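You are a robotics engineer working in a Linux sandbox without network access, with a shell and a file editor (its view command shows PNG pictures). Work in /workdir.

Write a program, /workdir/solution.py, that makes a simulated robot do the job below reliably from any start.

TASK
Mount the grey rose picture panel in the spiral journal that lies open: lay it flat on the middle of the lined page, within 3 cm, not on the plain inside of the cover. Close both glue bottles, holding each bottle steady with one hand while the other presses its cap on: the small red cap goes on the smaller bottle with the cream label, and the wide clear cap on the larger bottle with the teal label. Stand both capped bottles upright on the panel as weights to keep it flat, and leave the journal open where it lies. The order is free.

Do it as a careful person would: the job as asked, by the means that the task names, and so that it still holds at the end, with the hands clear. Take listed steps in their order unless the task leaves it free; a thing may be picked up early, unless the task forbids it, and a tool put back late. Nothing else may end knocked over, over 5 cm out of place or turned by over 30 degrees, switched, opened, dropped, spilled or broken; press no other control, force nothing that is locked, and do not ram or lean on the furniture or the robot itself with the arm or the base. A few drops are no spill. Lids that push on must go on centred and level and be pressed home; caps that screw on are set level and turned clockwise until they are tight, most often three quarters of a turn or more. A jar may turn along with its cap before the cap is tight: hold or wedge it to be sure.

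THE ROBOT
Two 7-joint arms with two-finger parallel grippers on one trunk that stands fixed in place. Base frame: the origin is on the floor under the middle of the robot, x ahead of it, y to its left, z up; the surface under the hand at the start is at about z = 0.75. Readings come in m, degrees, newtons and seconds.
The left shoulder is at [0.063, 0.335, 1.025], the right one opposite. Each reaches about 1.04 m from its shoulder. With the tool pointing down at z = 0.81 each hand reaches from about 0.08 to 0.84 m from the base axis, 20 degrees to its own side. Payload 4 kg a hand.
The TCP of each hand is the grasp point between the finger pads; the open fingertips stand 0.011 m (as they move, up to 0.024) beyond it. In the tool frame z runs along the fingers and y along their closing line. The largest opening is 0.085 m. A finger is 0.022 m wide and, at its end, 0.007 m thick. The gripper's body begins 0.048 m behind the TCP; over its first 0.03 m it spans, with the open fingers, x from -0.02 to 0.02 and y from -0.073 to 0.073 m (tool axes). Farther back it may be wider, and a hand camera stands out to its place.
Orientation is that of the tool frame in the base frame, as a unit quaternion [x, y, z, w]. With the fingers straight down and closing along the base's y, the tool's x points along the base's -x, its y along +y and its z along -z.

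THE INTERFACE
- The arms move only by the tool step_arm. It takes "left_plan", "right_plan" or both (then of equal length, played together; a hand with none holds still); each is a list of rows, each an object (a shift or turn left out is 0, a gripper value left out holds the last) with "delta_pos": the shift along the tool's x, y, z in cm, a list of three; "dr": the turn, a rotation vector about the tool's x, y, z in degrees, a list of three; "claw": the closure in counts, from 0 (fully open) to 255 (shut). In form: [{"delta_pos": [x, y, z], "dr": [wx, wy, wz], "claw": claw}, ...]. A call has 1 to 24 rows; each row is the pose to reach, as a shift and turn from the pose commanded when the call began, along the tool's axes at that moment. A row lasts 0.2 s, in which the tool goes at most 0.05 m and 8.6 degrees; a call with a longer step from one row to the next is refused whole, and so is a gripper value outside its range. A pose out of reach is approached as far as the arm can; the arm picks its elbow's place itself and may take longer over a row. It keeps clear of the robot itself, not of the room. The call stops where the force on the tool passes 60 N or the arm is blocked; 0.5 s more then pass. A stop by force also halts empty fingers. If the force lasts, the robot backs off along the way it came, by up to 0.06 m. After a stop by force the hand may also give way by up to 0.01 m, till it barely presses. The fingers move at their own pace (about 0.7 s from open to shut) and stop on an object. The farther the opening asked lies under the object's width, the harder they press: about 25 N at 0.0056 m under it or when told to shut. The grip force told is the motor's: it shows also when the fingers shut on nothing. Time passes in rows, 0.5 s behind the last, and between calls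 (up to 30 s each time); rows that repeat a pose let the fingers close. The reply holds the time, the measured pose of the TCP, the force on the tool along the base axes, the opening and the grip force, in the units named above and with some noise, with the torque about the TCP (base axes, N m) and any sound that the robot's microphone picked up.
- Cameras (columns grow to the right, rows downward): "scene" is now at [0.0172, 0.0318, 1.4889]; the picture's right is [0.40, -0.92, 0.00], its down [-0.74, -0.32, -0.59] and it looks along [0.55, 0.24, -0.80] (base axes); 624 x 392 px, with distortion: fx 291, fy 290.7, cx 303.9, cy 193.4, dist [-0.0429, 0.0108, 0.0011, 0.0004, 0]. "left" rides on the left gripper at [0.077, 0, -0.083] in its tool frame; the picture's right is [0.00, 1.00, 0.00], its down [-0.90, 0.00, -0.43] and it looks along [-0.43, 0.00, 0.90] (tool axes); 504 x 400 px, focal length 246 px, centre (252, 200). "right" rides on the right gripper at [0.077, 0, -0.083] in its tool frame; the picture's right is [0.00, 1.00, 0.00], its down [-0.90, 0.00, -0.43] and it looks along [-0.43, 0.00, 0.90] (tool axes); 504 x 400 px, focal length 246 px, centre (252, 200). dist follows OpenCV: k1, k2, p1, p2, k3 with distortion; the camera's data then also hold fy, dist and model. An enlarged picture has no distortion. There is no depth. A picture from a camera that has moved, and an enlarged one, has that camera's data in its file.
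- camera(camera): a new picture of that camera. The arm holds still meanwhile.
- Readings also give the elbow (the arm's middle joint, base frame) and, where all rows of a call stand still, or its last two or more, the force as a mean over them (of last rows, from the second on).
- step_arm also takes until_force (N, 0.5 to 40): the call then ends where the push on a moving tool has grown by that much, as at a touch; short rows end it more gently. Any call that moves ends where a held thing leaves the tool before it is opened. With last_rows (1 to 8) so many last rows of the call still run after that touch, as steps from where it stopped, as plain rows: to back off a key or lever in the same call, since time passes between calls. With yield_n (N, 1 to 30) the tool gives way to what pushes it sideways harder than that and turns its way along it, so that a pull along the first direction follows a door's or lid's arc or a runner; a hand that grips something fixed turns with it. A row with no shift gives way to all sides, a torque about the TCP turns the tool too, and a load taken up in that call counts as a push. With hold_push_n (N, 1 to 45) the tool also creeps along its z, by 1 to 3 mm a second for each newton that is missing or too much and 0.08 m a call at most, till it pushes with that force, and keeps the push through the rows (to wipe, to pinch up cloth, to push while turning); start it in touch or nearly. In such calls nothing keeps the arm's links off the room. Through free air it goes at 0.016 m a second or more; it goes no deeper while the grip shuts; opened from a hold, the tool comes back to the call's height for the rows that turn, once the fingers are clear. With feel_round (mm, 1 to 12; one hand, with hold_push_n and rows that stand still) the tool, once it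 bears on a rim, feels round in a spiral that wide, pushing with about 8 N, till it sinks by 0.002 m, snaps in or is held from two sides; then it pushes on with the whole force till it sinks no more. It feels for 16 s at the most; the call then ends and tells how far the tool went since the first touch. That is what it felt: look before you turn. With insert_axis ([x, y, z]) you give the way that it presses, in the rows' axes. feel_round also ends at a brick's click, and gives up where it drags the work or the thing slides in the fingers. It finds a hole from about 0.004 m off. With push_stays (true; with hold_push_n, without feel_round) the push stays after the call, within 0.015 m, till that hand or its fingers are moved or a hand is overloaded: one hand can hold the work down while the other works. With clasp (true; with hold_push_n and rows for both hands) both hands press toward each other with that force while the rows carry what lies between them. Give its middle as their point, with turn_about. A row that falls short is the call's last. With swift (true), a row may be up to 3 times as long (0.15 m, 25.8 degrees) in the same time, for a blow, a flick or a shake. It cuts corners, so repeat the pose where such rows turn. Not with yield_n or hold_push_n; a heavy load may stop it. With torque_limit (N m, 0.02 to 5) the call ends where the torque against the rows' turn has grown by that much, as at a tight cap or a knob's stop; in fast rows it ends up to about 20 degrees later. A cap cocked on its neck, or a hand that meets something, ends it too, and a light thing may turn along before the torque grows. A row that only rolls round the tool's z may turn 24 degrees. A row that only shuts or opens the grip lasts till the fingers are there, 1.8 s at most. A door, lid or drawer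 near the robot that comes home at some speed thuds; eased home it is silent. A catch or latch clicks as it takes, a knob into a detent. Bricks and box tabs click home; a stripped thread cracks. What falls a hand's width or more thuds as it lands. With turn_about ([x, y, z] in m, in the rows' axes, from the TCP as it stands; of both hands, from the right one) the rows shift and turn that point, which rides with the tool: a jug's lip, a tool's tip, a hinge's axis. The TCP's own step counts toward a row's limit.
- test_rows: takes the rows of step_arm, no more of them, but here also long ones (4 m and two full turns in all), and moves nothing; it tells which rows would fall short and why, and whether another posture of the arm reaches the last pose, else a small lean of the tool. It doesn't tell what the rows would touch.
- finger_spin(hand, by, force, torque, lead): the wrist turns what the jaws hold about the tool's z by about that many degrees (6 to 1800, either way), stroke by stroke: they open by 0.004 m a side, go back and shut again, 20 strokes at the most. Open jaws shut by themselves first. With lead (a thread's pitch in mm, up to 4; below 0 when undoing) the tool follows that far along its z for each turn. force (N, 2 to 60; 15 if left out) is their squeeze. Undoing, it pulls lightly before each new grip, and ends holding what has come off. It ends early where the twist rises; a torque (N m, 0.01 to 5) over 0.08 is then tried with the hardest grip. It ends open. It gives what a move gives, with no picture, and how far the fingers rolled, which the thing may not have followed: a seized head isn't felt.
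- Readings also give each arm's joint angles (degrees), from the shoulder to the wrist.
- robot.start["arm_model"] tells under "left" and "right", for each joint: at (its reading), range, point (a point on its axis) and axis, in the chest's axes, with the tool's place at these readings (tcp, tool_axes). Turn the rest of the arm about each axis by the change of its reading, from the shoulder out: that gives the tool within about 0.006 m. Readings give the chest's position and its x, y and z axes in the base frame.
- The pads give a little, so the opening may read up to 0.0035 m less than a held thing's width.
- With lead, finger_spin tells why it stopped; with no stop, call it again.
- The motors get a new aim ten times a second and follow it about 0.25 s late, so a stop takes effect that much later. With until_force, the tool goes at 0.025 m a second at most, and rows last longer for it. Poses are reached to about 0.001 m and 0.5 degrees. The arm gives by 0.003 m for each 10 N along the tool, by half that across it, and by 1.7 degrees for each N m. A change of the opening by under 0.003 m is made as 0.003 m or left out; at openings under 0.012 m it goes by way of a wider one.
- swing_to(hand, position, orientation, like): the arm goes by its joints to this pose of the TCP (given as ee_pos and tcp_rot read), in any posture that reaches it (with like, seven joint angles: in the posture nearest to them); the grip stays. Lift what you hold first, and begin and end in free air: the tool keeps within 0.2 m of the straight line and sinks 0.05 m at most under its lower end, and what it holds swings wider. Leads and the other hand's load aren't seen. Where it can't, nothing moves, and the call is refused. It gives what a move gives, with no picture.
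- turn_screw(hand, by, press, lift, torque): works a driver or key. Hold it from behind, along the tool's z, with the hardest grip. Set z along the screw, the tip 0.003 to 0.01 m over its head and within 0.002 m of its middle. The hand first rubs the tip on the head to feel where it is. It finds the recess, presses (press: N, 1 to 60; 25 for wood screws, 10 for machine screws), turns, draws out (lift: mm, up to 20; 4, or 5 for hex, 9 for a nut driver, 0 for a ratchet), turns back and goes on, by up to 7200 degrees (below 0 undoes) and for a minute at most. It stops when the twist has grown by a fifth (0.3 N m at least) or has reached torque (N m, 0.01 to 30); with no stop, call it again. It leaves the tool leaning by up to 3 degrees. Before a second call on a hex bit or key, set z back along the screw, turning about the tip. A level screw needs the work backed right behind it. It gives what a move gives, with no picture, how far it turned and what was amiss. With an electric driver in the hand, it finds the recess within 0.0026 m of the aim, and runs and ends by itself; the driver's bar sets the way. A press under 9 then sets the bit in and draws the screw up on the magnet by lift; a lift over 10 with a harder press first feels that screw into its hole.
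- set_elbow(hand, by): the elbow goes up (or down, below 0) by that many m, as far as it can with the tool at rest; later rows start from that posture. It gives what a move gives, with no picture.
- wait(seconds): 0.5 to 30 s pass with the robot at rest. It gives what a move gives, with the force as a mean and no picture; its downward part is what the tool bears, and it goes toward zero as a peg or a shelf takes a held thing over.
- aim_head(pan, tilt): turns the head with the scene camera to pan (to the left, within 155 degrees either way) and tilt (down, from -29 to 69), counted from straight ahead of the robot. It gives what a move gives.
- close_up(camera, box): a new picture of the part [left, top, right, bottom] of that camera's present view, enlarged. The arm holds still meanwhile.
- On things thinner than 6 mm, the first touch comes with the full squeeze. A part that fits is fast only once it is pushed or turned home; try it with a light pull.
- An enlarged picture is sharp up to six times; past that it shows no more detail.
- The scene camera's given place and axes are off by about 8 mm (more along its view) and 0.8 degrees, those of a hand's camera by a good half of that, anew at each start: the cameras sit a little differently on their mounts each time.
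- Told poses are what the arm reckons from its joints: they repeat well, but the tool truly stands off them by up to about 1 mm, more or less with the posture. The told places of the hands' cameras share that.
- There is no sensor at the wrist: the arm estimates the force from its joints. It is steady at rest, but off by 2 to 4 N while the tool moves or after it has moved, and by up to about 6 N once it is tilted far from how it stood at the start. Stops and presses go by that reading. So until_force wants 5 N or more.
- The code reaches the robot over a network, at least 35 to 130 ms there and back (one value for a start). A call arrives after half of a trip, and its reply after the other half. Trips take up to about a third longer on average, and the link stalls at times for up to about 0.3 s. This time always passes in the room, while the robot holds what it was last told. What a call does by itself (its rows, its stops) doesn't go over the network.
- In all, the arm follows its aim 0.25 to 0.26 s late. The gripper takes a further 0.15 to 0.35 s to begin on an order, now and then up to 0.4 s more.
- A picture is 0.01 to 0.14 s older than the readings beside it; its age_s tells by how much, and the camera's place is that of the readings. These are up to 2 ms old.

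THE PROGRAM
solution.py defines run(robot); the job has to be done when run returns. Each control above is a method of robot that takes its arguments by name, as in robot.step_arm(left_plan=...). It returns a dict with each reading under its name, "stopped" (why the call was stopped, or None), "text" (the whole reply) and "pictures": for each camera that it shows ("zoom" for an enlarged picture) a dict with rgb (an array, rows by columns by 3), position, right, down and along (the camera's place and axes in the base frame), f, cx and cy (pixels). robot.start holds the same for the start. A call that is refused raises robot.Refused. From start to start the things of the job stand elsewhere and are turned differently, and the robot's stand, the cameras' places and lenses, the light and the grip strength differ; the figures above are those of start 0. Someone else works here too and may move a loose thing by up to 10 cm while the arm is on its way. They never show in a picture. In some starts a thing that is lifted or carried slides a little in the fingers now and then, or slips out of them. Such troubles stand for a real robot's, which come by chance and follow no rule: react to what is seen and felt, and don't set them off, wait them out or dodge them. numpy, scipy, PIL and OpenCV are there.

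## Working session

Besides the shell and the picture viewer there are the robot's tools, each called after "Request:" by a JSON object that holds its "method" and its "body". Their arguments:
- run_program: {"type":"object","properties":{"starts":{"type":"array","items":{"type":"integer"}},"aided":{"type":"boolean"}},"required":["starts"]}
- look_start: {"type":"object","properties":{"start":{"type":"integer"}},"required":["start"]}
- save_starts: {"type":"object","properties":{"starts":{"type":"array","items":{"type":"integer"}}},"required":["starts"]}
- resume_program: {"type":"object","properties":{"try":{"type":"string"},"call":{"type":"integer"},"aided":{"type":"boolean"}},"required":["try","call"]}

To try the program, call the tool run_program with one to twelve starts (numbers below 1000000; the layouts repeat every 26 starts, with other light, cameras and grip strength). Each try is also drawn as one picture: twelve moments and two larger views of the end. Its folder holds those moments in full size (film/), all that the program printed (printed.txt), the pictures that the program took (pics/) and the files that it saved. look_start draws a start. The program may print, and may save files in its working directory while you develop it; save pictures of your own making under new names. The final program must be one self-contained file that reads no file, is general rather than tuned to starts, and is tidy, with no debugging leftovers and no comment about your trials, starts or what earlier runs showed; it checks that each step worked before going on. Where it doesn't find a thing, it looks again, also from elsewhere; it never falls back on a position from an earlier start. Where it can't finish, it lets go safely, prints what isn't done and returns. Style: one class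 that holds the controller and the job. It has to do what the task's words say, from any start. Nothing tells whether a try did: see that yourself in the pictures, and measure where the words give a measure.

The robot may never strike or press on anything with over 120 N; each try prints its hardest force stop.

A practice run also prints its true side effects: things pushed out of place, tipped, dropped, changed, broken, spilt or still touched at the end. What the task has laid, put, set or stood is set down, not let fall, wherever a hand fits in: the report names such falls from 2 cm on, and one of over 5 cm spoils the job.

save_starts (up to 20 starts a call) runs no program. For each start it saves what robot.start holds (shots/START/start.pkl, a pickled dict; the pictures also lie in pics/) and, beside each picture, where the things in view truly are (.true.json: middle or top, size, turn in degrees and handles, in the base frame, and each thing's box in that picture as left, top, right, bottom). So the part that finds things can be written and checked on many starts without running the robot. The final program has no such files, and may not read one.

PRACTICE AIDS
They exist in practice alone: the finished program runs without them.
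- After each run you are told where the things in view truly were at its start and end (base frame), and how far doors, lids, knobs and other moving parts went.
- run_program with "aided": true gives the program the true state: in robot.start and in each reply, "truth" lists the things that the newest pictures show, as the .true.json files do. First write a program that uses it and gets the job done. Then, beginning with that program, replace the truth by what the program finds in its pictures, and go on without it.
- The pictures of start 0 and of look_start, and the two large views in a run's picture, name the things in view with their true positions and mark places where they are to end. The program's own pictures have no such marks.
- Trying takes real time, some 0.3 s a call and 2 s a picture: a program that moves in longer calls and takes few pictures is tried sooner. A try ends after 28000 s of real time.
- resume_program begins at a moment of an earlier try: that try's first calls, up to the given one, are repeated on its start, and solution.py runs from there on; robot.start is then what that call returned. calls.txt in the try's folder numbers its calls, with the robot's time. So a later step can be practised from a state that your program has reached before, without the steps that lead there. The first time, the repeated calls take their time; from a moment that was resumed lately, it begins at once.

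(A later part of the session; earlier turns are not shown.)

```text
truly, parts that move: first chipboard page of the brown journal turns from 0 (shut) to 180 (open) degrees: -0 at the start, -0 to -0 on the way, -0 at the end; second chipboard page of the brown journal turns from 0 (shut) to 180 (open) degrees: -0 at the start, -0 to -0 on the way, -0 at the end; fourth chipboard page of the brown journal turns from 0 (shut) to 180 (open) degrees: -0 at the start, -0 to -0 on the way, -0 at the end; brown journal cover turns from 0 (shut) to 180 (open) degrees: 180 at the start, 180 to 180 on the way, 180 at the end; glue gun trigger slides from 0 (shut) to 12 (open) mm: -0 at the start, -0 to -0 on the way, -0 at the end; fifth chipboard page of the brown journal turns from 0 (shut) to 180 (open) degrees: -0 at the start, -0 to -0 on the way, -0 at the end; sixth chipboard page of the brown journal turns from 0 (shut) to 180 (open) degrees: -0 at the start, -0 to -0 on the way, -0 at the end; lamp shade turns from -35 (shut) to 20 (open) degrees: 0 at the start, 0 to 0 on the way, 0 at the end
The job is done.

start 137: the program ran to its end; ended at 402 s after 265 calls; force stops 0; side effects: none; picture: runs/044_start137/film.png
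truly, at the start (base frame, m): rose picture panel middle [0.527, -0.078, 0.751], turned -90.0 degrees; first chipboard page of the brown journal middle [0.46, 0.302, 0.765], turned to -0.0 degrees (shut 0.0, open 180.0); paper glue bottle middle [0.906, 0.086, 0.806], turned -128.0 degrees; tacky glue bottle middle [0.751, 0.16, 0.815], turned -37.0 degrees; second chipboard page of the brown journal middle [0.46, 0.302, 0.762], turned to -0.0 degrees (shut 0.0, open 180.0); third chipboard page of the brown journal middle [0.461, 0.302, 0.76], turned to -0.0 degrees (shut 0.0, open 180.0); fourth chipboard page of the brown journal middle [0.46, 0.302, 0.758], turned to -0.0 degrees (shut 0.0, open 180.0); fifth chipboard page of the brown journal middle [0.46, 0.302, 0.756], turned to -0.0 degrees (shut 0.0, open 180.0); sixth chipboard page of the brown journal middle [0.461, 0.302, 0.753], turned to -0.0 degrees (shut 0.0, open 180.0); brown spiral journal middle [0.462, 0.31, 0.761], turned -102.0 degrees; clear glue cap middle [0.57, 0.15, 0.767], turned -90.0 degrees; bone folder middle [0.645, -0.083, 0.752], turned 82.0 degrees; brown journal cover middle [0.492, 0.451, 0.751], turned to 180.0 degrees (shut 0.0, open 180.0); pencil middle [0.625, -0.27, 0.754], turned -87.0 degrees; eraser middle [0.75, -0.085, 0.756], turned -70.0 degrees; ivory paper rosebud middle [0.756, 0.324, 0.757], turned -12.0 degrees
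truly, at the end (base frame, m): rose picture panel middle [0.458, 0.301, 0.766], turned -102.0 degrees; first chipboard page of the brown journal middle [0.46, 0.302, 0.765], turned to -0.0 degrees (shut 0.0, open 180.0); paper glue bottle middle [0.427, 0.29, 0.823], turned -123.0 degrees; tacky glue bottle middle [0.497, 0.313, 0.832], turned -31.0 degrees; clear glue cap middle [0.497, 0.313, 0.887], turned -85.0 degrees; red nozzle cap middle [0.427, 0.29, 0.873], turned -92.0 degrees; second chipboard page of the brown journal middle [0.46, 0.302, 0.762], turned to -0.0 degrees (shut 0.0, open 180.0); third chipboard page of the brown journal middle [0.461, 0.302, 0.76], turned to -0.0 degrees (shut 0.0, open 180.0); brown journal cover middle [0.492, 0.451, 0.751], turned to 180.0 degrees (shut 0.0, open 180.0); fourth chipboard page of the brown journal middle [0.46, 0.302, 0.758], turned to -0.0 degrees (shut 0.0, open 180.0); brown spiral journal middle [0.462, 0.31, 0.761], turned -102.0 degrees; pencil middle [0.625, -0.27, 0.754], turned -87.0 degrees; ivory paper rosebud middle [0.756, 0.324, 0.757], turned -12.0 degrees
truly, parts that move: first chipboard page of the brown journal turns from 0 (shut) to 180 (open) degrees: -0 at the start, -0 to -0 on the way, -0 at the end; second chipboard page of the brown journal turns from 0 (shut) to 180 (open) degrees: -0 at the start, -0 to -0 on the way, -0 at the end; third chipboard page of the brown journal turns from 0 (shut) to 180 (open) degrees: -0 at the start, -0 to -0 on the way, -0 at the end; fourth chipboard page of the brown journal turns from 0 (shut) to 180 (open) degrees: -0 at the start, -0 to -0 on the way, -0 at the end; fifth chipboard page of the brown journal turns from 0 (shut) to 180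 (open) degrees: -0 at the start, -0 to -0 on the way, -0 at the end; sixth chipboard page of the brown journal turns from 0 (shut) to 180 (open) degrees: -0 at the start, -0 to -0 on the way, -0 at the end; brown journal cover turns from 0 (shut) to 180 (open) degrees: 180 at the start, 180 to 180 on the way, 180 at the end; glue gun switch slides from 0 (shut) to 7 (open) mm: 0 at the start, 0 to 0 on the way, 0 at the end
The job is done.

start 138: the program ran to its end; ended at 424 s after 265 calls; force stops 0; side effects: none; picture: runs/044_start138/film.png
truly, at the start (base frame, m): rose picture panel middle [0.365, 0.004, 0.751], turned -90.0 degrees; first chipboard page of the brown journal middle [0.41, 0.252, 0.765], turned to -0.0 degrees (shut 0.0, open 180.0); paper glue bottle middle [0.545, -0.227, 0.806], turned 0.0 degrees; tacky glue bottle middle [0.654, -0.045, 0.815], turned 161.0 degrees; clear glue cap middle [0.52, 0.1, 0.767], turned -90.0 degrees; second chipboard page of the brown journal middle [0.411, 0.252, 0.762], turned to -0.0 degrees (shut 0.0, open 180.0); pencil middle [0.575, -0.32, 0.754], turned -87.0 degrees; fourth chipboard page of the brown journal middle [0.41, 0.252, 0.758], turned to -0.0 degrees (shut 0.0, open 180.0); brown spiral journal middle [0.412, 0.26, 0.761], turned -102.0 degrees; bone folder middle [0.595, -0.133, 0.752], turned 82.0 degrees; small pale pink paper rose middle [0.716, 0.249, 0.759], turned 89.0 degrees; ivory paper rosebud middle [0.706, 0.274, 0.757], turned -12.0 degrees; small pale pink paper rose middle [0.728, 0.278, 0.759], turned -120.0 degrees; pale pink paper rosebud middle [0.739, 0.258, 0.758], turned 155.0 degrees; small pale pink paper rose middle [0.75,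 0.238, 0.759], turned 96.0 degrees; small pale pink paper rose middle [0.747, 0.288, 0.764], turned 119.0 degrees
truly, at the end (base frame, m): rose picture panel middle [0.41, 0.259, 0.766], turned -103.0 degrees; first chipboard page of the brown journal middle [0.41, 0.252, 0.765], turned to -0.0 degrees (shut 0.0, open 180.0); paper glue bottle middle [0.369, 0.244, 0.823], turned 19.0 degrees; tacky glue bottle middle [0.452, 0.27, 0.832], turned 138.0 degrees; clear glue cap middle [0.452, 0.27, 0.887], turned -81.0 degrees; red nozzle cap middle [0.369, 0.244, 0.873], turned -129.0 degrees; brown journal cover middle [0.442, 0.401, 0.751], turned to 180.0 degrees (shut 0.0, open 180.0); second chipboard page of the brown journal middle [0.411, 0.252, 0.762], turned to -0.0 degrees (shut 0.0, open 180.0); pencil middle [0.575, -0.32, 0.754], turned -87.0 degrees; third chipboard page of the brown journal middle [0.411, 0.252, 0.76], turned to -0.0 degrees (shut 0.0, open 180.0); fourth chipboard page of the brown journal middle [0.41, 0.252, 0.758], turned to -0.0 degrees (shut 0.0, open 180.0); brown spiral journal middle [0.412, 0.26, 0.761], turned -102.0 degrees; ivory paper rosebud middle [0.706, 0.274, 0.757], turned -12.0 degrees; card sheet middle [0.709, 0.511, 0.752], its own corners [[0.567, 0.618, 0.752], [0.572, 0.398, 0.752], [0.852, 0.404, 0.752], [0.847, 0.624, 0.752]], 100% lying open; small pale pink paper rose middle [0.728, 0.278, 0.759], turned -120.0 degrees; small pale pink paper rose middle [0.716, 0.249, 0.759], turned 89.0 degrees
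truly, parts that move: first chipboard page of the brown journal turns from 0 (shut) to 180 (open) degrees: -0 at the start, -0 to -0 on the way, -0 at the end; second chipboard page of the brown journal turns from 0 (shut) to 180 (open) degrees: -0 at the start, -0 to -0 on the way, -0 at the end; fourth chipboard page of the brown journal turns from 0 (shut) to 180 (open) degrees: -0 at the start, -0 to -0 on the way, -0 at the end; brown journal cover turns from 0 (shut) to 180 (open) degrees: 180 at the start, 180 to 180 on the way, 180 at the end; glue gun switch slides from 0 (shut) to 7 (open) mm: 0 at the start, 0 to 0 on the way, 0 at the end; third chipboard page of the brown journal turns from 0 (shut) to 180 (open) degrees: -0 at the start, -0 to -0 on the way, -0 at the end; fifth chipboard page of the brown journal turns from 0 (shut) to 180 (open) degrees: -0 at the start, -0 to -0 on the way, -0 at the end; sixth chipboard page of the brown journal turns from 0 (shut) to 180 (open) degrees: -0 at the start, -0 to -0 on the way, -0 at the end
The job is done.

start 139: the program ran to its end; ended at 438 s after 284 calls; force stops 0; side effects: none; picture: runs/044_start139/film.png
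truly, at the start (base frame, m): rose picture panel middle [0.36, -0.246, 0.751], turned -90.0 degrees; first chipboard page of the brown journal middle [0.41, 0.202, 0.765], turned to -0.0 degrees (shut 0.0, open 180.0); paper glue bottle middle [0.435, -0.002, 0.806], turned -143.0 degrees; tacky glue bottle middle [0.578, -0.018, 0.815], turned -130.0 degrees; bone folder middle [0.595, -0.183, 0.752], turned 82.0 degrees; second chipboard page of the brown journal middle [0.41, 0.202, 0.762], turned to -0.0 degrees (shut 0.0, open 180.0); third chipboard page of the brown journal middle [0.411, 0.202, 0.76], turned to -0.0 degrees (shut 0.0, open 180.0); fourth chipboard page of the brown journal middle [0.41, 0.202, 0.758], turned to -0.0 degrees (shut 0.0, open 180.0); clear glue cap middle [0.52, 0.05, 0.767], turned -90.0 degrees; fifth chipboard page of the brown journal middle [0.41, 0.202, 0.756], turned to -0.0 degrees (shut 0.0, open 180.0); sixth chipboard page of the brown journal middle [0.411, 0.202, 0.753], turned to -0.0 degrees (shut 0.0, open 180.0); brown spiral journal middle [0.412, 0.21, 0.761], turned -102.0 degrees; pencil middle [0.575, -0.37, 0.754], turned -87.0 degrees; eraser middle [0.7, -0.185, 0.756], turned -70.0 degrees; brown journal cover middle [0.442, 0.351, 0.751], turned to 180.0 degrees (shut 0.0, open 180.0); small pale pink paper rose middle [0.716, 0.199, 0.759], turned 89.0 degrees
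truly, at the end (base frame, m): rose picture panel middle [0.408, 0.208, 0.766], turned -102.0 degrees; first chipboard page of the brown journal middle [0.41, 0.202, 0.765], turned to -0.0 degrees (shut 0.0, open 180.0); paper glue bottle middle [0.365, 0.188, 0.823], turned -113.0 degrees; tacky glue bottle middle [0.448, 0.219, 0.832], turned -119.0 degrees; clear glue cap middle [0.448, 0.219, 0.887], turned -66.0 degrees; red nozzle cap middle [0.365, 0.188, 0.873], turned -96.0 degrees; brown journal cover middle [0.442, 0.351, 0.751], turned to 180.0 degrees (shut 0.0, open 180.0); pencil middle [0.575, -0.37, 0.754], turned -87.0 degrees; second chipboard page of the brown journal middle [0.41, 0.202, 0.762], turned to -0.0 degrees (shut 0.0, open 180.0); fourth chipboard page of the brown journal middle [0.41, 0.202, 0.758], turned to -0.0 degrees (shut 0.0, open 180.0); fifth chipboard page of the brown journal middle [0.41, 0.202, 0.756], turned to -0.0 degrees (shut 0.0, open 180.0); brown spiral journal middle [0.412, 0.21, 0.761], turned -102.0 degrees; bone folder middle [0.595, -0.183, 0.752], turned 82.0 degrees; card sheet middle [0.709, 0.461, 0.752], its own corners [[0.566, 0.568, 0.752], [0.572, 0.348, 0.752], [0.852, 0.355, 0.752], [0.846, 0.575, 0.752]], 100% lying open; ivory paper rosebud middle [0.706, 0.224, 0.757], turned -12.0 degrees
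truly, parts that move: first chipboard page of the brown journal turns from 0 (shut) to 180 (open) degrees: -0 at the start, -0 to -0 on the way, -0 at the end; second chipboard page of the brown journal turns from 0 (shut) to 180 (open) degrees: -0 at the start, -0 to -0 on the way, -0 at the end; third chipboard page of the brown journal turns from 0 (shut) to 180 (open) degrees: -0 at the start, -0 to -0 on the way, -0 at the end; fourth chipboard page of the brown journal turns from 0 (shut) to 180 (open) degrees: -0 at the start, -0 to -0 on the way, -0 at the end; fifth chipboard page of the brown journal turns from 0 (shut) to 180 (open) degrees: -0 at the start, -0 to -0 on the way, -0 at the end; sixth chipboard page of the brown journal turns from 0 (shut) to 180 (open) degrees: -0 at the start, -0 to -0 on the way, -0 at the end; brown journal cover turns from 0 (shut) to 180 (open) degrees: 180 at the start, 180 to 180 on the way, 180 at the end; glue gun trigger slides from 0 (shut) to 12 (open) mm: -0 at the start, -0 to -0 on the way, -0 at the end
The job is done.

start 140: the program ran to its end; ended at 578 s after 381 calls; force stops 0; side effects: none; picture: runs/044_start140/film.png
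truly, at the start (base frame, m): rose picture panel middle [0.443, -0.105, 0.751], turned -90.0 degrees; first chipboard page of the brown journal middle [0.36, 0.202, 0.765], turned to -0.0 degrees (shut 0.0, open 180.0); paper glue bottle middle [0.626, -0.04, 0.806], turned -53.0 degrees; tacky glue bottle middle [0.797, 0.03, 0.815], turned 16.0 degrees; second chipboard page of the brown journal middle [0.36, 0.202, 0.762], turned to -0.0 degrees (shut 0.0, open 180.0); third chipboard page of the brown journal middle [0.361, 0.202, 0.76], turned to -0.0 degrees (shut 0.0, open 180.0); fourth chipboard page of the brown journal middle [0.36, 0.202, 0.758], turned to -0.0 degrees (shut 0.0, open 180.0); fifth chipboard page of the brown journal middle [0.36, 0.202, 0.756], turned to -0.0 degrees (shut 0.0, open 180.0); sixth chipboard page of the brown journal middle [0.361, 0.202, 0.753], turned to -0.0 degrees (shut 0.0, open 180.0); brown spiral journal middle [0.362, 0.21, 0.761], turned -102.0 degrees; brown journal cover middle [0.392, 0.351, 0.751], turned to 180.0 degrees (shut 0.0, open 180.0); ivory paper rosebud middle [0.656, 0.224, 0.757], turned -12.0 degrees; clear glue cap middle [0.47, 0.05, 0.767], turned -90.0 degrees; small pale pink paper rose middle [0.666, 0.199, 0.759], turned 89.0 degrees; bone folder middle [0.545, -0.183, 0.752], turned 82.0 degrees; small pale pink paper rose middle [0.678, 0.228, 0.759], turned -120.0 degrees
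truly, at the end (base frame, m): rose picture panel middle [0.357, 0.21, 0.766], turned -102.0 degrees; first chipboard page of the brown journal middle [0.36, 0.202, 0.765], turned to -0.0 degrees (shut 0.0, open 180.0); paper glue bottle middle [0.312, 0.196, 0.823], turned -26.0 degrees; tacky glue bottle middle [0.395, 0.221, 0.832], turned 36.0 degrees; clear glue cap middle [0.395, 0.221, 0.887], turned -70.0 degrees; red nozzle cap middle [0.312, 0.196, 0.873], turned -164.0 degrees; pencil middle [0.525, -0.37, 0.754], turned -87.0 degrees; brown journal cover middle [0.392, 0.351, 0.751], turned to 180.0 degrees (shut 0.0, open 180.0); second chipboard page of the brown journal middle [0.361, 0.202, 0.762], turned to -0.0 degrees (shut 0.0, open 180.0); card sheet middle [0.659, 0.461, 0.752], its own corners [[0.517, 0.568, 0.752], [0.522, 0.348, 0.752], [0.802, 0.354, 0.752], [0.797, 0.574, 0.752]], 100% lying open; third chipboard page of the brown journal middle [0.361, 0.202, 0.76], turned to -0.0 degrees (shut 0.0, open 180.0); fourth chipboard page of the brown journal middle [0.36, 0.202, 0.758], turned to -0.0 degrees (shut 0.0, open 180.0); fifth chipboard page of the brown journal middle [0.361, 0.202, 0.756], turned to -0.0 degrees (shut 0.0, open 180.0); brown spiral journal middle [0.362, 0.21, 0.761], turned -102.0 degrees; bone folder middle [0.545, -0.183, 0.752], turned 82.0 degrees; ivory paper rosebud middle [0.656, 0.224, 0.757], turned -12.0 degrees
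truly, parts that move: first chipboard page of the brown journal turns from 0 (shut) to 180 (open) degrees: -0 at the start, -0 to -0 on the way, -0 at the end; second chipboard page of the brown journal turns from 0 (shut) to 180 (open) degrees: -0 at the start, -0 to -0 on the way, -0 at the end; third chipboard page of the brown journal turns from 0 (shut) to 180 (open) degrees: -0 at the start, -0 to -0 on the way, -0 at the end; fourth chipboard page of the brown journal turns from 0 (shut) to 180 (open) degrees: -0 at the start, -0 to -0 on the way, -0 at the end; fifth chipboard page of the brown journal turns from 0 (shut) to 180 (open) degrees: -0 at the start, -0 to -0 on the way, -0 at the end; sixth chipboard page of the brown journal turns from 0 (shut) to 180 (open) degrees: -0 at the start, -0 to -0 on the way, -0 at the end; brown journal cover turns from 0 (shut) to 180 (open) degrees: 180 at the start, 180 to 180 on the way, 180 at the end; lamp shade turns from -35 (shut) to 20 (open) degrees: 0 at the start, 0 to 0 on the way, 0 at the end
Trouble: the red cap slipped in the fingers
Trouble: the cap did not snap onto the paper bottle
The job is done.

start 141: the program ran to its end; ended at 478 s after 318 calls; force stops 0; side effects: none; picture: runs/044_start141/film.png
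truly, at the start (base frame, m): rose picture panel middle [0.313, -0.351, 0.751], turned -90.0 degrees; first chipboard page of the brown journal middle [0.36, 0.252, 0.765], turned to -0.0 degrees (shut 0.0, open 180.0); paper glue bottle middle [0.387, -0.024, 0.806], turned 69.0 degrees; tacky glue bottle middle [0.767, 0.071, 0.815], turned -98.0 degrees; clear glue cap middle [0.47, 0.1, 0.767], turned -90.0 degrees; second chipboard page of the brown journal middle [0.361, 0.252, 0.762], turned to -0.0 degrees (shut 0.0, open 180.0); third chipboard page of the brown journal middle [0.361, 0.252, 0.76], turned to -0.0 degrees (shut 0.0, open 180.0); fourth chipboard page of the brown journal middle [0.36, 0.252, 0.758], turned to -0.0 degrees (shut 0.0, open 180.0); fifth chipboard page of the brown journal middle [0.361, 0.252, 0.756], turned to -0.0 degrees (shut 0.0, open 180.0); sixth chipboard page of the brown journal middle [0.361, 0.252, 0.753], turned to -0.0 degrees (shut 0.0, open 180.0); brown spiral journal middle [0.362, 0.26, 0.761], turned -102.0 degrees; ivory paper rosebud middle [0.656, 0.274, 0.757], turned -12.0 degrees; small pale pink paper rose middle [0.666, 0.249, 0.759], turned 89.0 degrees; small pale pink paper rose middle [0.678, 0.278, 0.759], turned -120.0 degrees; pale pink paper rosebud middle [0.689, 0.258, 0.758], turned 155.0 degrees; small pale pink paper rose middle [0.7, 0.238, 0.759], turned 96.0 degrees
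truly, at the end (base frame, m): rose picture panel middle [0.357, 0.25, 0.766], turned -102.0 degrees; first chipboard page of the brown journal middle [0.36, 0.252, 0.765], turned to -0.0 degrees (shut 0.0, open 180.0); paper glue bottle middle [0.315, 0.233, 0.823], turned 74.0 degrees; tacky glue bottle middle [0.398, 0.26, 0.832], turned -104.0 degrees; clear glue cap middle [0.398, 0.26, 0.887], turned -81.0 degrees; red nozzle cap middle [0.315, 0.233, 0.873], turned -160.0 degrees; brown journal cover middle [0.392, 0.401, 0.751], turned to 180.0 degrees (shut 0.0, open 180.0); pencil middle [0.525, -0.32, 0.754], turned -87.0 degrees; second chipboard page of the brown journal middle [0.361, 0.252, 0.762], turned to -0.0 degrees (shut 0.0, open 180.0); third chipboard page of the brown journal middle [0.361, 0.252, 0.76], turned to -0.0 degrees (shut 0.0, open 180.0); fourth chipboard page of the brown journal middle [0.36, 0.252, 0.758], turned to -0.0 degrees (shut 0.0, open 180.0); fifth chipboard page of the brown journal middle [0.361, 0.252, 0.756], turned to -0.0 degrees (shut 0.0, open 180.0); brown spiral journal middle [0.362, 0.26, 0.761], turned -102.0 degrees; ivory paper rosebud middle [0.656, 0.274, 0.757], turned -12.0 degrees; card sheet middle [0.659, 0.511, 0.752], its own corners [[0.517, 0.618, 0.752], [0.522, 0.398, 0.752], [0.802, 0.404, 0.752], [0.797, 0.624, 0.752]], 100% lying open; small pale pink paper rose middle [0.678, 0.278, 0.759], turned -120.0 degrees
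truly, parts that move: first chipboard page of the brown journal turns from 0 (shut) to 180 (open) degrees: -0 at the start, -0 to -0 on the way, -0 at the end; second chipboard page of the brown journal turns from 0 (shut) to 180 (open) degrees: -0 at the start, -0 to -0 on the way, -0 at the end; third chipboard page of the brown journal turns from 0 (shut) to 180 (open) degrees: -0 at the start, -0 to -0 on the way, -0 at the end; fourth chipboard page of the brown journal turns from 0 (shut) to 180 (open) degrees: -0 at the start, -0 to -0 on the way, -0 at the end; fifth chipboard page of the brown journal turns from 0 (shut) to 180 (open) degrees: -0 at the start, -0 to -0 on the way, -0 at the end; sixth chipboard page of the brown journal turns from 0 (shut) to 180 (open) degrees: -0 at the start, -0 to -0 on the way, -0 at the end; brown journal cover turns from 0 (shut) to 180 (open) degrees: 180 at the start, 180 to 180 on the way, 180 at the end; lamp shade turns from -35 (shut) to 20 (open) degrees: 0 at the start, 0 to 0 on the way, 0 at the end
Trouble: no clear way for the right hand
The job is done.

start 142: the program ran to its end; ended at 509 s after 336 calls; force stops 0; side effects: none; picture: runs/044_start142/film.png
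truly, at the start (base frame, m): rose picture panel middle [0.313, -0.145, 0.751], turned -90.0 degrees; first chipboard page of the brown journal middle [0.36, 0.252, 0.765], turned to -0.0 degrees (shut 0.0, open 180.0); paper glue bottle middle [0.736, -0.04, 0.806], turned 70.0 degrees; tacky glue bottle middle [0.79, 0.098, 0.815], turned 138.0 degrees; clear glue cap middle [0.47, 0.1, 0.767], turned -90.0 degrees; bone folder middle [0.545, -0.133, 0.752], turned 82.0 degrees; fourth chipboard page of the brown journal middle [0.36, 0.252, 0.758], turned to -0.0 degrees (shut 0.0, open 180.0); pencil middle [0.525, -0.32, 0.754], turned -87.0 degrees; brown spiral journal middle [0.362, 0.26, 0.761], turned -102.0 degrees; eraser middle [0.65, -0.135, 0.756], turned -70.0 degrees; small pale pink paper rose middle [0.666, 0.249, 0.759], turned 89.0 degrees; ivory paper rosebud middle [0.656, 0.274, 0.757], turned -12.0 degrees; brown journal cover middle [0.392, 0.401, 0.751], turned to 180.0 degrees (shut 0.0, open 180.0); hot glue gun middle [0.804, -0.216, 0.77], turned 90.0 degrees; small pale pink paper rose middle [0.678, 0.278, 0.759], turned -120.0 degrees; glue gun trigger middle [0.799, -0.211, 0.77], slid to -0.0 (shut 0.0, open 0.012)
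truly, at the end (base frame, m): rose picture panel middle [0.36, 0.254, 0.766], turned -102.0 degrees; first chipboard page of the brown journal middle [0.36, 0.252, 0.765], turned to -0.0 degrees (shut 0.0, open 180.0); paper glue bottle middle [0.317, 0.235, 0.823], turned 100.0 degrees; tacky glue bottle middle [0.4, 0.262, 0.832], turned -170.0 degrees; clear glue cap middle [0.4, 0.262, 0.887], turned -92.0 degrees; red nozzle cap middle [0.317, 0.235, 0.873], turned -20.0 degrees; brown journal cover middle [0.392, 0.401, 0.751], turned to 180.0 degrees (shut 0.0, open 180.0); pencil middle [0.525, -0.32, 0.754], turned -87.0 degrees; second chipboard page of the brown journal middle [0.36, 0.252, 0.762], turned to -0.0 degrees (shut 0.0, open 180.0); third chipboard page of the brown journal middle [0.361, 0.252, 0.76], turned to -0.0 degrees (shut 0.0, open 180.0); fourth chipboard page of the brown journal middle [0.36, 0.252, 0.758], turned to -0.0 degrees (shut 0.0, open 180.0); fifth chipboard page of the brown journal middle [0.36, 0.252, 0.756], turned to -0.0 degrees (shut 0.0, open 180.0); brown spiral journal middle [0.362, 0.26, 0.761], turned -102.0 degrees; ivory paper rosebud middle [0.656, 0.274, 0.757], turned -12.0 degrees; card sheet middle [0.659, 0.511, 0.752], its own corners [[0.516, 0.618, 0.752], [0.522, 0.398, 0.752], [0.802, 0.405, 0.752], [0.796, 0.625, 0.752]], 100% lying open; small pale pink paper rose middle [0.678, 0.278, 0.759], turned -120.0 degrees
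truly, parts that move: first chipboard page of the brown journal turns from 0 (shut) to 180 (open) degrees: -0 at the start, -0 to -0 on the way, -0 at the end; fourth chipboard page of the brown journal turns from 0 (shut) to 180 (open) degrees: -0 at the start, -0 to -0 on the way, -0 at the end; brown journal cover turns from 0 (shut) to 180 (open) degrees: 180 at the start, 180 to 180 on the way, 180 at the end; glue gun trigger slides from 0 (shut) to 12 (open) mm: -0 at the start, -0 to -0 on the way, -0 at the end; second chipboard page of the brown journal turns from 0 (shut) to 180 (open) degrees: -0 at the start, -0 to -0 on the way, -0 at the end; third chipboard page of the brown journal turns from 0 (shut) to 180 (open) degrees: -0 at the start, -0 to -0 on the way, -0 at the end; fifth chipboard page of the brown journal turns from 0 (shut) to 180 (open) degrees: -0 at the start, -0 to -0 on the way, -0 at the end; sixth chipboard page of the brown journal turns from 0 (shut) to 180 (open) degrees: -0 at the start, -0 to -0 on the way, -0 at the end
Trouble: the red cap has shifted in the fingers
The job is done.

start 143: the program ran to its end; ended at 419 s after 265 calls; force stops 0; side effects: none; picture: runs/044_start143/film.png
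truly, at the start (base frame, m): rose picture panel middle [0.5, -0.322, 0.751], turned -90.0 degrees; first chipboard page of the brown journal middle [0.46, 0.252, 0.765], turned to -0.0 degrees (shut 0.0, open 180.0); paper glue bottle middle [0.698, 0.073, 0.806], turned -100.0 degrees; tacky glue bottle middle [0.741, -0.002, 0.815], turned 101.0 degrees; clear glue cap middle [0.57, 0.1, 0.767], turned -90.0 degrees; second chipboard page of the brown journal middle [0.461, 0.252, 0.762], turned to -0.0 degrees (shut 0.0, open 180.0); third chipboard page of the brown journal middle [0.461, 0.252, 0.76], turned to -0.0 degrees (shut 0.0, open 180.0); fourth chipboard page of the brown journal middle [0.46, 0.252, 0.758], turned to -0.0 degrees (shut 0.0, open 180.0); fifth chipboard page of the brown journal middle [0.461, 0.252, 0.756], turned to -0.0 degrees (shut 0.0, open 180.0); sixth chipboard page of the brown journal middle [0.461, 0.252, 0.753], turned to -0.0 degrees (shut 0.0, open 180.0); brown spiral journal middle [0.462, 0.26, 0.761], turned -102.0 degrees; bone folder middle [0.645, -0.133, 0.752], turned 82.0 degrees; pencil middle [0.625, -0.32, 0.754], turned -87.0 degrees; brown journal cover middle [0.492, 0.401, 0.751], turned to 180.0 degrees (shut 0.0, open 180.0)
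truly, at the end (base frame, m): rose picture panel middle [0.462, 0.261, 0.766], turned -102.0 degrees; first chipboard page of the brown journal middle [0.46, 0.252, 0.765], turned to -0.0 degrees (shut 0.0, open 180.0); paper glue bottle middle [0.433, 0.25, 0.823], turned -89.0 degrees; tacky glue bottle middle [0.505, 0.275, 0.832], turned 92.0 degrees; clear glue cap middle [0.505, 0.275, 0.887], turned -72.0 degrees; red nozzle cap middle [0.433, 0.25, 0.873], turned -122.0 degrees; brown journal cover middle [0.492, 0.401, 0.751], turned to 180.0 degrees (shut 0.0, open 180.0); second chipboard page of the brown journal middle [0.461, 0.252, 0.762], turned to -0.0 degrees (shut 0.0, open 180.0); fourth chipboard page of the brown journal middle [0.46, 0.252, 0.758], turned to -0.0 degrees (shut 0.0, open 180.0); brown spiral journal middle [0.462, 0.26, 0.761], turned -102.0 degrees; pencil middle [0.625, -0.32, 0.754], turned -87.0 degrees
truly, parts that move: first chipboard page of the brown journal turns from 0 (shut) to 180 (open) degrees: -0 at the start, -0 to -0 on the way, -0 at the end; second chipboard page of the brown journal turns from 0 (shut) to 180 (open) degrees: -0 at the start, -0 to -0 on the way, -0 at the end; third chipboard page of the brown journal turns from 0 (shut) to 180 (open) degrees: -0 at the start, -0 to -0 on the way, -0 at the end; fourth chipboard page of the brown journal turns from 0 (shut) to 180 (open) degrees: -0 at the start, -0 to -0 on the way, -0 at the end; fifth chipboard page of the brown journal turns from 0 (shut) to 180 (open) degrees: -0 at the start, -0 to -0 on the way, -0 at the end; sixth chipboard page of the brown journal turns from 0 (shut) to 180 (open) degrees: -0 at the start, -0 to -0 on the way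, -0 at the end; brown journal cover turns from 0 (shut) to 180 (open) degrees: 180 at the start, 180 to 180 on the way, 180 at the end; glue gun trigger slides from 0 (shut) to 12 (open) mm: -0 at the start, -0 to -0 on the way, -0 at the end
The job is done.

start 144: the program ran to its end; ended at 508 s after 327 calls; force stops 0; side effects: none; picture: runs/044_start144/film.png
truly, at the start (base frame, m): rose picture panel middle [0.425, -0.152, 0.751], turned -90.0 degrees; first chipboard page of the brown journal middle [0.41, 0.252, 0.765], turned to -0.0 degrees (shut 0.0, open 180.0); paper glue bottle middle [0.571, 0.061, 0.806], turned -117.0 degrees; tacky glue bottle middle [0.749, 0.109, 0.815], turned -170.0 degrees; bone folder middle [0.595, -0.133, 0.752], turned 82.0 degrees; pencil middle [0.575, -0.32, 0.754], turned -87.0 degrees; second chipboard page of the brown journal middle [0.411, 0.252, 0.762], turned to -0.0 degrees (shut 0.0, open 180.0); fourth chipboard page of the brown journal middle [0.41, 0.252, 0.758], turned to -0.0 degrees (shut 0.0, open 180.0); brown spiral journal middle [0.412, 0.26, 0.761], turned -102.0 degrees; eraser middle [0.7, -0.135, 0.756], turned -70.0 degrees; brown journal cover middle [0.442, 0.401, 0.751], turned to 180.0 degrees (shut 0.0, open 180.0); clear glue cap middle [0.52, 0.1, 0.767], turned -90.0 degrees; ivory paper rosebud middle [0.706, 0.274, 0.757], turned -12.0 degrees; small pale pink paper rose middle [0.716, 0.249, 0.759], turned 89.0 degrees; hot glue gun middle [0.854, -0.216, 0.77], turned 90.0 degrees; small pale pink paper rose middle [0.728, 0.278, 0.759], turned -120.0 degrees
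truly, at the end (base frame, m): rose picture panel middle [0.41, 0.254, 0.766], turned -102.0 degrees; first chipboard page of the brown journal middle [0.41, 0.252, 0.765], turned to -0.0 degrees (shut 0.0, open 180.0); paper glue bottle middle [0.38, 0.243, 0.823], turned -107.0 degrees; tacky glue bottle middle [0.45, 0.268, 0.832], turned -160.0 degrees; clear glue cap middle [0.45, 0.268, 0.887], turned -140.0 degrees; red nozzle cap middle [0.38, 0.243, 0.873], turned -139.0 degrees; brown journal cover middle [0.442, 0.401, 0.751], turned to 180.0 degrees (shut 0.0, open 180.0); second chipboard page of the brown journal middle [0.411, 0.252, 0.762], turned to -0.0 degrees (shut 0.0, open 180.0); pencil middle [0.575, -0.32, 0.754], turned -87.0 degrees; fourth chipboard page of the brown journal middle [0.41, 0.252, 0.758], turned to -0.0 degrees (shut 0.0, open 180.0); brown spiral journal middle [0.412, 0.26, 0.761], turned -102.0 degrees; ivory paper rosebud middle [0.706, 0.274, 0.757], turned -12.0 degrees; card sheet middle [0.709, 0.511, 0.752], its own corners [[0.567, 0.618, 0.752], [0.572, 0.398, 0.752], [0.852, 0.404, 0.752], [0.847, 0.624, 0.752]], 100% lying open; small pale pink paper rose middle [0.728, 0.278, 0.759], turned -120.0 degrees; small pale pink paper rose middle [0.716, 0.249, 0.759], turned 89.0 degrees; bone folder middle [0.595, -0.133, 0.752], turned 82.0 degrees
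truly, parts that move: first chipboard page of the brown journal turns from 0 (shut) to 180 (open) degrees: -0 at the start, -0 to -0 on the way, -0 at the end; second chipboard page of the brown journal turns from 0 (shut) to 180 (open) degrees: -0 at the start, -0 to -0 on the way, -0 at the end; fourth chipboard page of the brown journal turns from 0 (shut) to 180 (open) degrees: -0 at the start, -0 to -0 on the way, -0 at the end; brown journal cover turns from 0 (shut) to 180 (open) degrees: 180 at the start, 180 to 180 on the way, 180 at the end; third chipboard page of the brown journal turns from 0 (shut) to 180 (open) degrees: -0 at the start, -0 to -0 on the way, -0 at the end; fifth chipboard page of the brown journal turns from 0 (shut) to 180 (open) degrees: -0 at the start, -0 to -0 on the way, -0 at the end; sixth chipboard page of the brown journal turns from 0 (shut) to 180 (open) degrees: -0 at the start, -0 to -0 on the way, -0 at the end; glue gun trigger slides from 0 (shut) to 12 (open) mm: -0 at the start, -0 to -0 on the way, -0 at the end
Trouble: the red cap has shifted in the fingers
The job is done.

start 145: the program ran to its end; ended at 409 s after 267 calls; force stops 0; side effects: none; picture: runs/044_start145/film.png
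truly, at the start (base frame, m): rose picture panel middle [0.374, 0.007, 0.751], turned -90.0 degrees; first chipboard page of the brown journal middle [0.41, 0.252, 0.765], turned to -0.0 degrees (shut 0.0, open 180.0); paper glue bottle middle [0.653, 0.037, 0.806], turned -47.0 degrees; tacky glue bottle middle [0.855, -0.038, 0.815], turned -61.0 degrees; second chipboard page of the brown journal middle [0.411, 0.252, 0.762], turned to -0.0 degrees (shut 0.0, open 180.0); third chipboard page of the brown journal middle [0.411, 0.252, 0.76], turned to -0.0 degrees (shut 0.0, open 180.0); fourth chipboard page of the brown journal middle [0.41, 0.252, 0.758], turned to -0.0 degrees (shut 0.0, open 180.0); fifth chipboard page of the brown journal middle [0.411, 0.252, 0.756], turned to -0.0 degrees (shut 0.0, open 180.0); sixth chipboard page of the brown journal middle [0.411, 0.252, 0.753], turned to -0.0 degrees (shut 0.0, open 180.0); brown spiral journal middle [0.412, 0.26, 0.761], turned -102.0 degrees; clear glue cap middle [0.52, 0.1, 0.767], turned -90.0 degrees; bone folder middle [0.595, -0.133, 0.752], turned 82.0 degrees; brown journal cover middle [0.442, 0.401, 0.751], turned to 180.0 degrees (shut 0.0, open 180.0); ivory paper rosebud middle [0.706, 0.274, 0.757], turned -12.0 degrees; small pale pink paper rose middle [0.716, 0.249, 0.759], turned 89.0 degrees; pencil middle [0.575, -0.32, 0.754], turned -87.0 degrees
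truly, at the end (base frame, m): rose picture panel middle [0.408, 0.25, 0.766], turned -101.0 degrees; first chipboard page of the brown journal middle [0.41, 0.252, 0.765], turned to -0.0 degrees (shut 0.0, open 180.0); paper glue bottle middle [0.365, 0.233, 0.823], turned -26.0 degrees; tacky glue bottle middle [0.445, 0.263, 0.832], turned -46.0 degrees; clear glue cap middle [0.445, 0.263, 0.887], turned -65.0 degrees; red nozzle cap middle [0.365, 0.233, 0.873], turned -93.0 degrees; brown journal cover middle [0.442, 0.401, 0.751], turned to 180.0 degrees (shut 0.0, open 180.0); second chipboard page of the brown journal middle [0.411, 0.252, 0.762], turned to -0.0 degrees (shut 0.0, open 180.0); pencil middle [0.575, -0.32, 0.754], turned -87.0 degrees; fourth chipboard page of the brown journal middle [0.41, 0.252, 0.758], turned to -0.0 degrees (shut 0.0, open 180.0); brown spiral journal middle [0.412, 0.26, 0.761], turned -102.0 degrees; ivory paper rosebud middle [0.706, 0.274, 0.757], turned -12.0 degrees; card sheet middle [0.709, 0.511, 0.752], its own corners [[0.567, 0.618, 0.752], [0.572, 0.398, 0.752], [0.852, 0.404, 0.752], [0.847, 0.624, 0.752]], 100% lying open; small pale pink paper rose middle [0.728, 0.278, 0.759], turned -120.0 degrees; small pale pink paper rose middle [0.716, 0.249, 0.759], turned 89.0 degrees; bone folder middle [0.595, -0.133, 0.752], turned 82.0 degrees
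truly, parts that move: first chipboard page of the brown journal turns from 0 (shut) to 180 (open) degrees: -0 at the start, -0 to -0 on the way, -0 at the end; second chipboard page of the brown journal turns from 0 (shut) to 180 (open) degrees: -0 at the start, -0 to -0 on the way, -0 at the end; third chipboard page of the brown journal turns from 0 (shut) to 180 (open) degrees: -0 at the start, -0 to -0 on the way, -0 at the end; fourth chipboard page of the brown journal turns from 0 (shut) to 180 (open) degrees: -0 at the start, -0 to -0 on the way, -0 at the end; fifth chipboard page of the brown journal turns from 0 (shut) to 180 (open) degrees: -0 at the start, -0 to -0 on the way, -0 at the end; sixth chipboard page of the brown journal turns from 0 (shut) to 180 (open) degrees: -0 at the start, -0 to -0 on the way, -0 at the end; brown journal cover turns from 0 (shut) to 180 (open) degrees: 180 at the start, 180 to 180 on the way, 180 at the end; lamp shade turns from -35 (shut) to 20 (open) degrees: 0 at the start, 0 to 0 on the way, 0 at the end
The job is done.
```

```bash
cd /workdir && cmp solution.py final_043.py && sed -n 1,75p solution.py && echo ... && tail -95 solution.py && grep -n "^class \|^def \|^import\|^from" solution.py && grep -n -i "start [0-9]\|trial\|earlier run\|TODO\|print(" solution.py
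```

```text
"""Lays the rose panel on the journal's lined page, caps both glue bottles and stands them on it."""
from contextlib import contextmanager
from itertools import product

import cv2
import numpy as np
from scipy.optimize import least_squares
from scipy.spatial.distance import cdist
from scipy.spatial.transform import Rotation

UP = np.array([0.0, 0.0, 1.0])
TABLE = 0.75
PAGE = TABLE + 0.016
CLUTTER = TABLE + 0.014           # flat odds and ends on the desk stay below this
CRUISE = TABLE + 0.18             # all but the lamp stays below this
PAGE_HALF = (0.0985, 0.0735)      # along the spiral, and toward it
PANEL_HALF = (0.070, 0.053)

# Round things as (height over the foot or mouth, radius) in mm.
PROFILES = {
    'tacky bottle': [(0, 20), (2, 21.2), (87.5, 21.2), (97.5, 18.3), (103.5, 12), (117.6, 12),
                     (117.7, 3.8), (131, 1.7)],
    'paper bottle': [(0, 16), (2, 17.2), (69, 17.2), (76, 14.5), (81, 9.8), (91.6, 9.8),
                     (91.7, 3.7), (113, 1.2)],
    'clear cap': [(0, 15.3), (16.5, 14.7), (16.6, 8.1), (33.5, 6.9)],
    'red cap': [(0, 6.8), (7, 6.35), (17.5, 4.3), (23.5, 4.45), (28, 3.5)],
}
CAP_OF = {'tacky bottle': 'clear cap', 'paper bottle': 'red cap'}
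HAND_FOR = {'tacky bottle': 'right', 'paper bottle': 'right', 'clear cap': 'left', 'red cap': 'left'}
LEAST_GAP = {'panel': 0.0007, 'tacky bottle': 0.038, 'paper bottle': 0.029, 'clear cap': 0.010, 'red cap': 0.008}
OPENING = {'panel': 0.028, 'tacky bottle': 0.070, 'paper bottle': 0.062, 'clear cap': 0.046, 'red cap': 0.026}
HOLD_HEIGHT = {'tacky bottle': 0.066, 'paper bottle': 0.054}
SEAT_HEIGHT = {'tacky bottle': 0.103, 'paper bottle': 0.0916}   # of the cap's mouth, pressed home
LABEL_TINT = {'tacky bottle': (0.03, 0.4), 'paper bottle': (-0.45, -0.07)}   # teal tone over that of the shoulder
# A capped bottle's coloured part: the colour, its least tone over that of the paper, its bottom, top and radius.
MARK = {'tacky bottle': ('teal', 0.11, 0.011, 0.064, 0.021), 'paper bottle': ('redness', 95, 0.092, 0.119, 0.005)}
ANY_BEARING = range(-40, 135, 5)   # in which the right hand may point to hold a bottle
# Places for the bottles on the panel, the best first.
ON_PANEL = [(0.032, 0.019), (-0.032, -0.019), (-0.042, -0.026), (0.042, -0.026), (-0.042, 0.026), (0.042, 0.026)]

# The hand camera's nominal place and axes (right, down, along) in the tool frame.
CAMERA_AT = np.array([0.0769, 0.0, -0.0834])
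CAMERA_AXES = np.array([[0, 1, 0], [-0.9026, 0, -0.4304], [-0.4304, 0, 0.9026]]).T
SIDE = {'left': 1, 'right': -1}
SHOULDER = {hand: np.array([0.061, 0.335 * side, 1.025]) for hand, side in SIDE.items()}
UPPER_ARM, FOREARM, WRIST = 0.4208, 0.3143, 0.3095
POSTURES = {'down': [0, 30, 0, 90, 0, 60, 0], 'level': [0, 35, 0, 115, 0, -50, 0]}   # by how the fingers point

# Poses to look at the desk from, as the left hand's x, y and z and the fingers' lean.
HOME = (0.46, 0.40, 1.08, 0)
SWEEPS = [[(0.38, 0.22, 1.09, 0), (0.48, 0.22, 1.09, 18), (0.60, 0.22, 1.09, 32)],
          [(0.62, 0.14, 1.04, 22), (0.46, 0.15, 1.02, 10), (0.55, 0.34, 1.05, 18)]]
ROUNDS = 18   # of looking and acting; a job without troubles takes four


class JournalJob:
    """Controller and job.

    The job goes in rounds: look over the desk, do the next part that is still undone, let go. A step that
    did not work raises RuntimeError, and the next round starts from what the cameras show then.
    A pose is a pair (position, rotation matrix) in the base frame.
    """

    def __init__(self, robot):
        self.robot = robot
        self.state = robot.start
        self.mount = dict.fromkeys(SIDE, (CAMERA_AT, CAMERA_AXES))   # hand -> its camera's pose in the tool frame
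        self.lens = {}        # hand -> its camera's focal length, centre and size
        self.things = {}      # name -> pose, for things that stand or lie free
        self.unseen = {}      # name -> last pose, for bottles that the latest look did not show
        self.held = {}        # hand -> (name, pose in the tool frame)
        self.taken = {}       # hand -> its pose when its load last stood on something
        self.handled = set()  # names of all things that have been in the fingers
        self.capped = set()   # bottles whose cap has been brought over the nozzle
        self.closed = set()   # bottles whose cap is known to be pressed home
...

    def on_panel(self, name):
        if name not in self.things or 'panel' not in self.things:
            return False
        offset = self.chain(self.inverse(self.things['panel']), self.things[name])[0]
        return bool(np.all(np.abs(offset) < [PANEL_HALF[0] - 0.015, PANEL_HALF[1] - 0.015, 0.008]))

    def undone(self):
        """What is left to do, by the latest look."""
        return ([] if self.panel_laid() else ['lay the panel on the lined page']) + [
            task for name in CAP_OF for task, done in ((f'cap the {name}', name in self.closed),
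                                                       (f'stand the {name} on the panel', self.on_panel(name)))
            if not done]

    def next_step(self):
        """Does the first part of the job whose things were found."""
        for name in CAP_OF:
            if name in self.things and not self.upright(self.things[name]):
                return self.stand_up(name)
        if 'panel' in self.things and not self.panel_laid():
            return self.place_panel()
        for name, cap in CAP_OF.items():
            if name not in self.things:
                continue
            if name not in self.closed:
                (self.close_bottle if cap in self.things else self.press_again)(name)
            elif self.on_panel(name) or not self.panel_laid():
                continue
            if name in self.closed and self.panel_laid() and not self.on_panel(name):
                self.stand_on_panel(name)
            return
        raise RuntimeError('not all things were found')

    def put_back(self, hand):
        """Takes a hand's load back over the place where it last stood.

        A bottle that has slipped through onto its foot is only eased back until it leans no more.
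        """
        name, start, now = self.held[hand][0], self.taken[hand], self.pose(hand)
        if name in CAP_OF and self.lost(hand):
            back = (start[0] - now[0]) * [1, 1, 0]
            self.move(hand, (now[0] + min(np.linalg.norm(back), 0.012) * self.unit(back), now[1]), 0.004)
        elif self.span(now, start)[0] > 0.006:
            height = now[0][2] - start[0][2]
            over = 0.06 if hand == 'left' else max(height + 0.005, 0.04)
            self.move(hand, self.raised(now, 0.05 if hand == 'left' else over - height), 0.01)
            self.capped -= {bottle for bottle, cap in CAP_OF.items() if cap == name and not self.lost(hand)}
            self.travel(hand, self.raised(start, over), low=True)

    def put_down(self, hand):
        """Lowers a hand's load; one that has slipped only as far as the first touch."""
        height = self.pose(hand)[0][2] - self.taken[hand][0][2]
        if self.held[hand][0] == 'panel':
            self.move(hand, self.raised(self.pose(hand), -height), 0.004)
        elif height > 0.003 and self.lost(hand):
            self.move(hand, self.raised(self.pose(hand), -height), 0.004, until_force=8)
        elif height > 0.003:
            self.touch(hand, height, 6)

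    def let_go(self):
        """Frees both hands, setting down what they still hold."""
        for hand in [hand for hand in SIDE if hand in self.held]:
            for step in (self.put_back, self.put_down):
                if self.gap(hand) > 0.0005:
                    with self.attempt():
                        step(hand)
            with self.attempt():
                self.release(hand)

    def prepare(self):
        """Calibrates the hands' cameras and rolls the wrists to the middle of their range."""
        calibrated = {hand: self.calibrate(hand, self.robot.start['pictures'][hand]) for hand in SIDE}
        rolls = {hand: -side * self.state[hand + '_joint angles'][6] for hand, side in SIDE.items()}
        self.call('step_arm', **{hand + '_plan': [{'dr': [0, 0, rolls[hand] * row / 8]} for row in range(1, 9)]
                                 for hand in SIDE})
        for hand in SIDE:
            self.move(hand, self.lookout(hand, HOME))
            if not calibrated[hand]:
                self.calibrate(hand, self.call('camera', camera=hand)['pictures'][hand])

    def run(self):
        with self.attempt():
            self.prepare()
        for rounds_left in reversed(range(ROUNDS)):
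            with self.attempt():
                self.survey()
                if not self.undone() or not rounds_left:
                    break
                self.next_step()
            self.let_go()
        print('Not done: ' + '; '.join(self.undone()) if self.undone() else 'The job is done.')


def run(robot):
    JournalJob(robot).run()
2:from contextlib import contextmanager
3:from itertools import product
5:import cv2
6:import numpy as np
7:from scipy.optimize import least_squares
8:from scipy.spatial.distance import cdist
9:from scipy.spatial.transform import Rotation
56:class JournalJob:
1594:def run(robot):
193:            print('Trouble:', trouble)
1591:        print('Not done: ' + '; '.join(self.undone()) if self.undone() else 'The job is done.')
```

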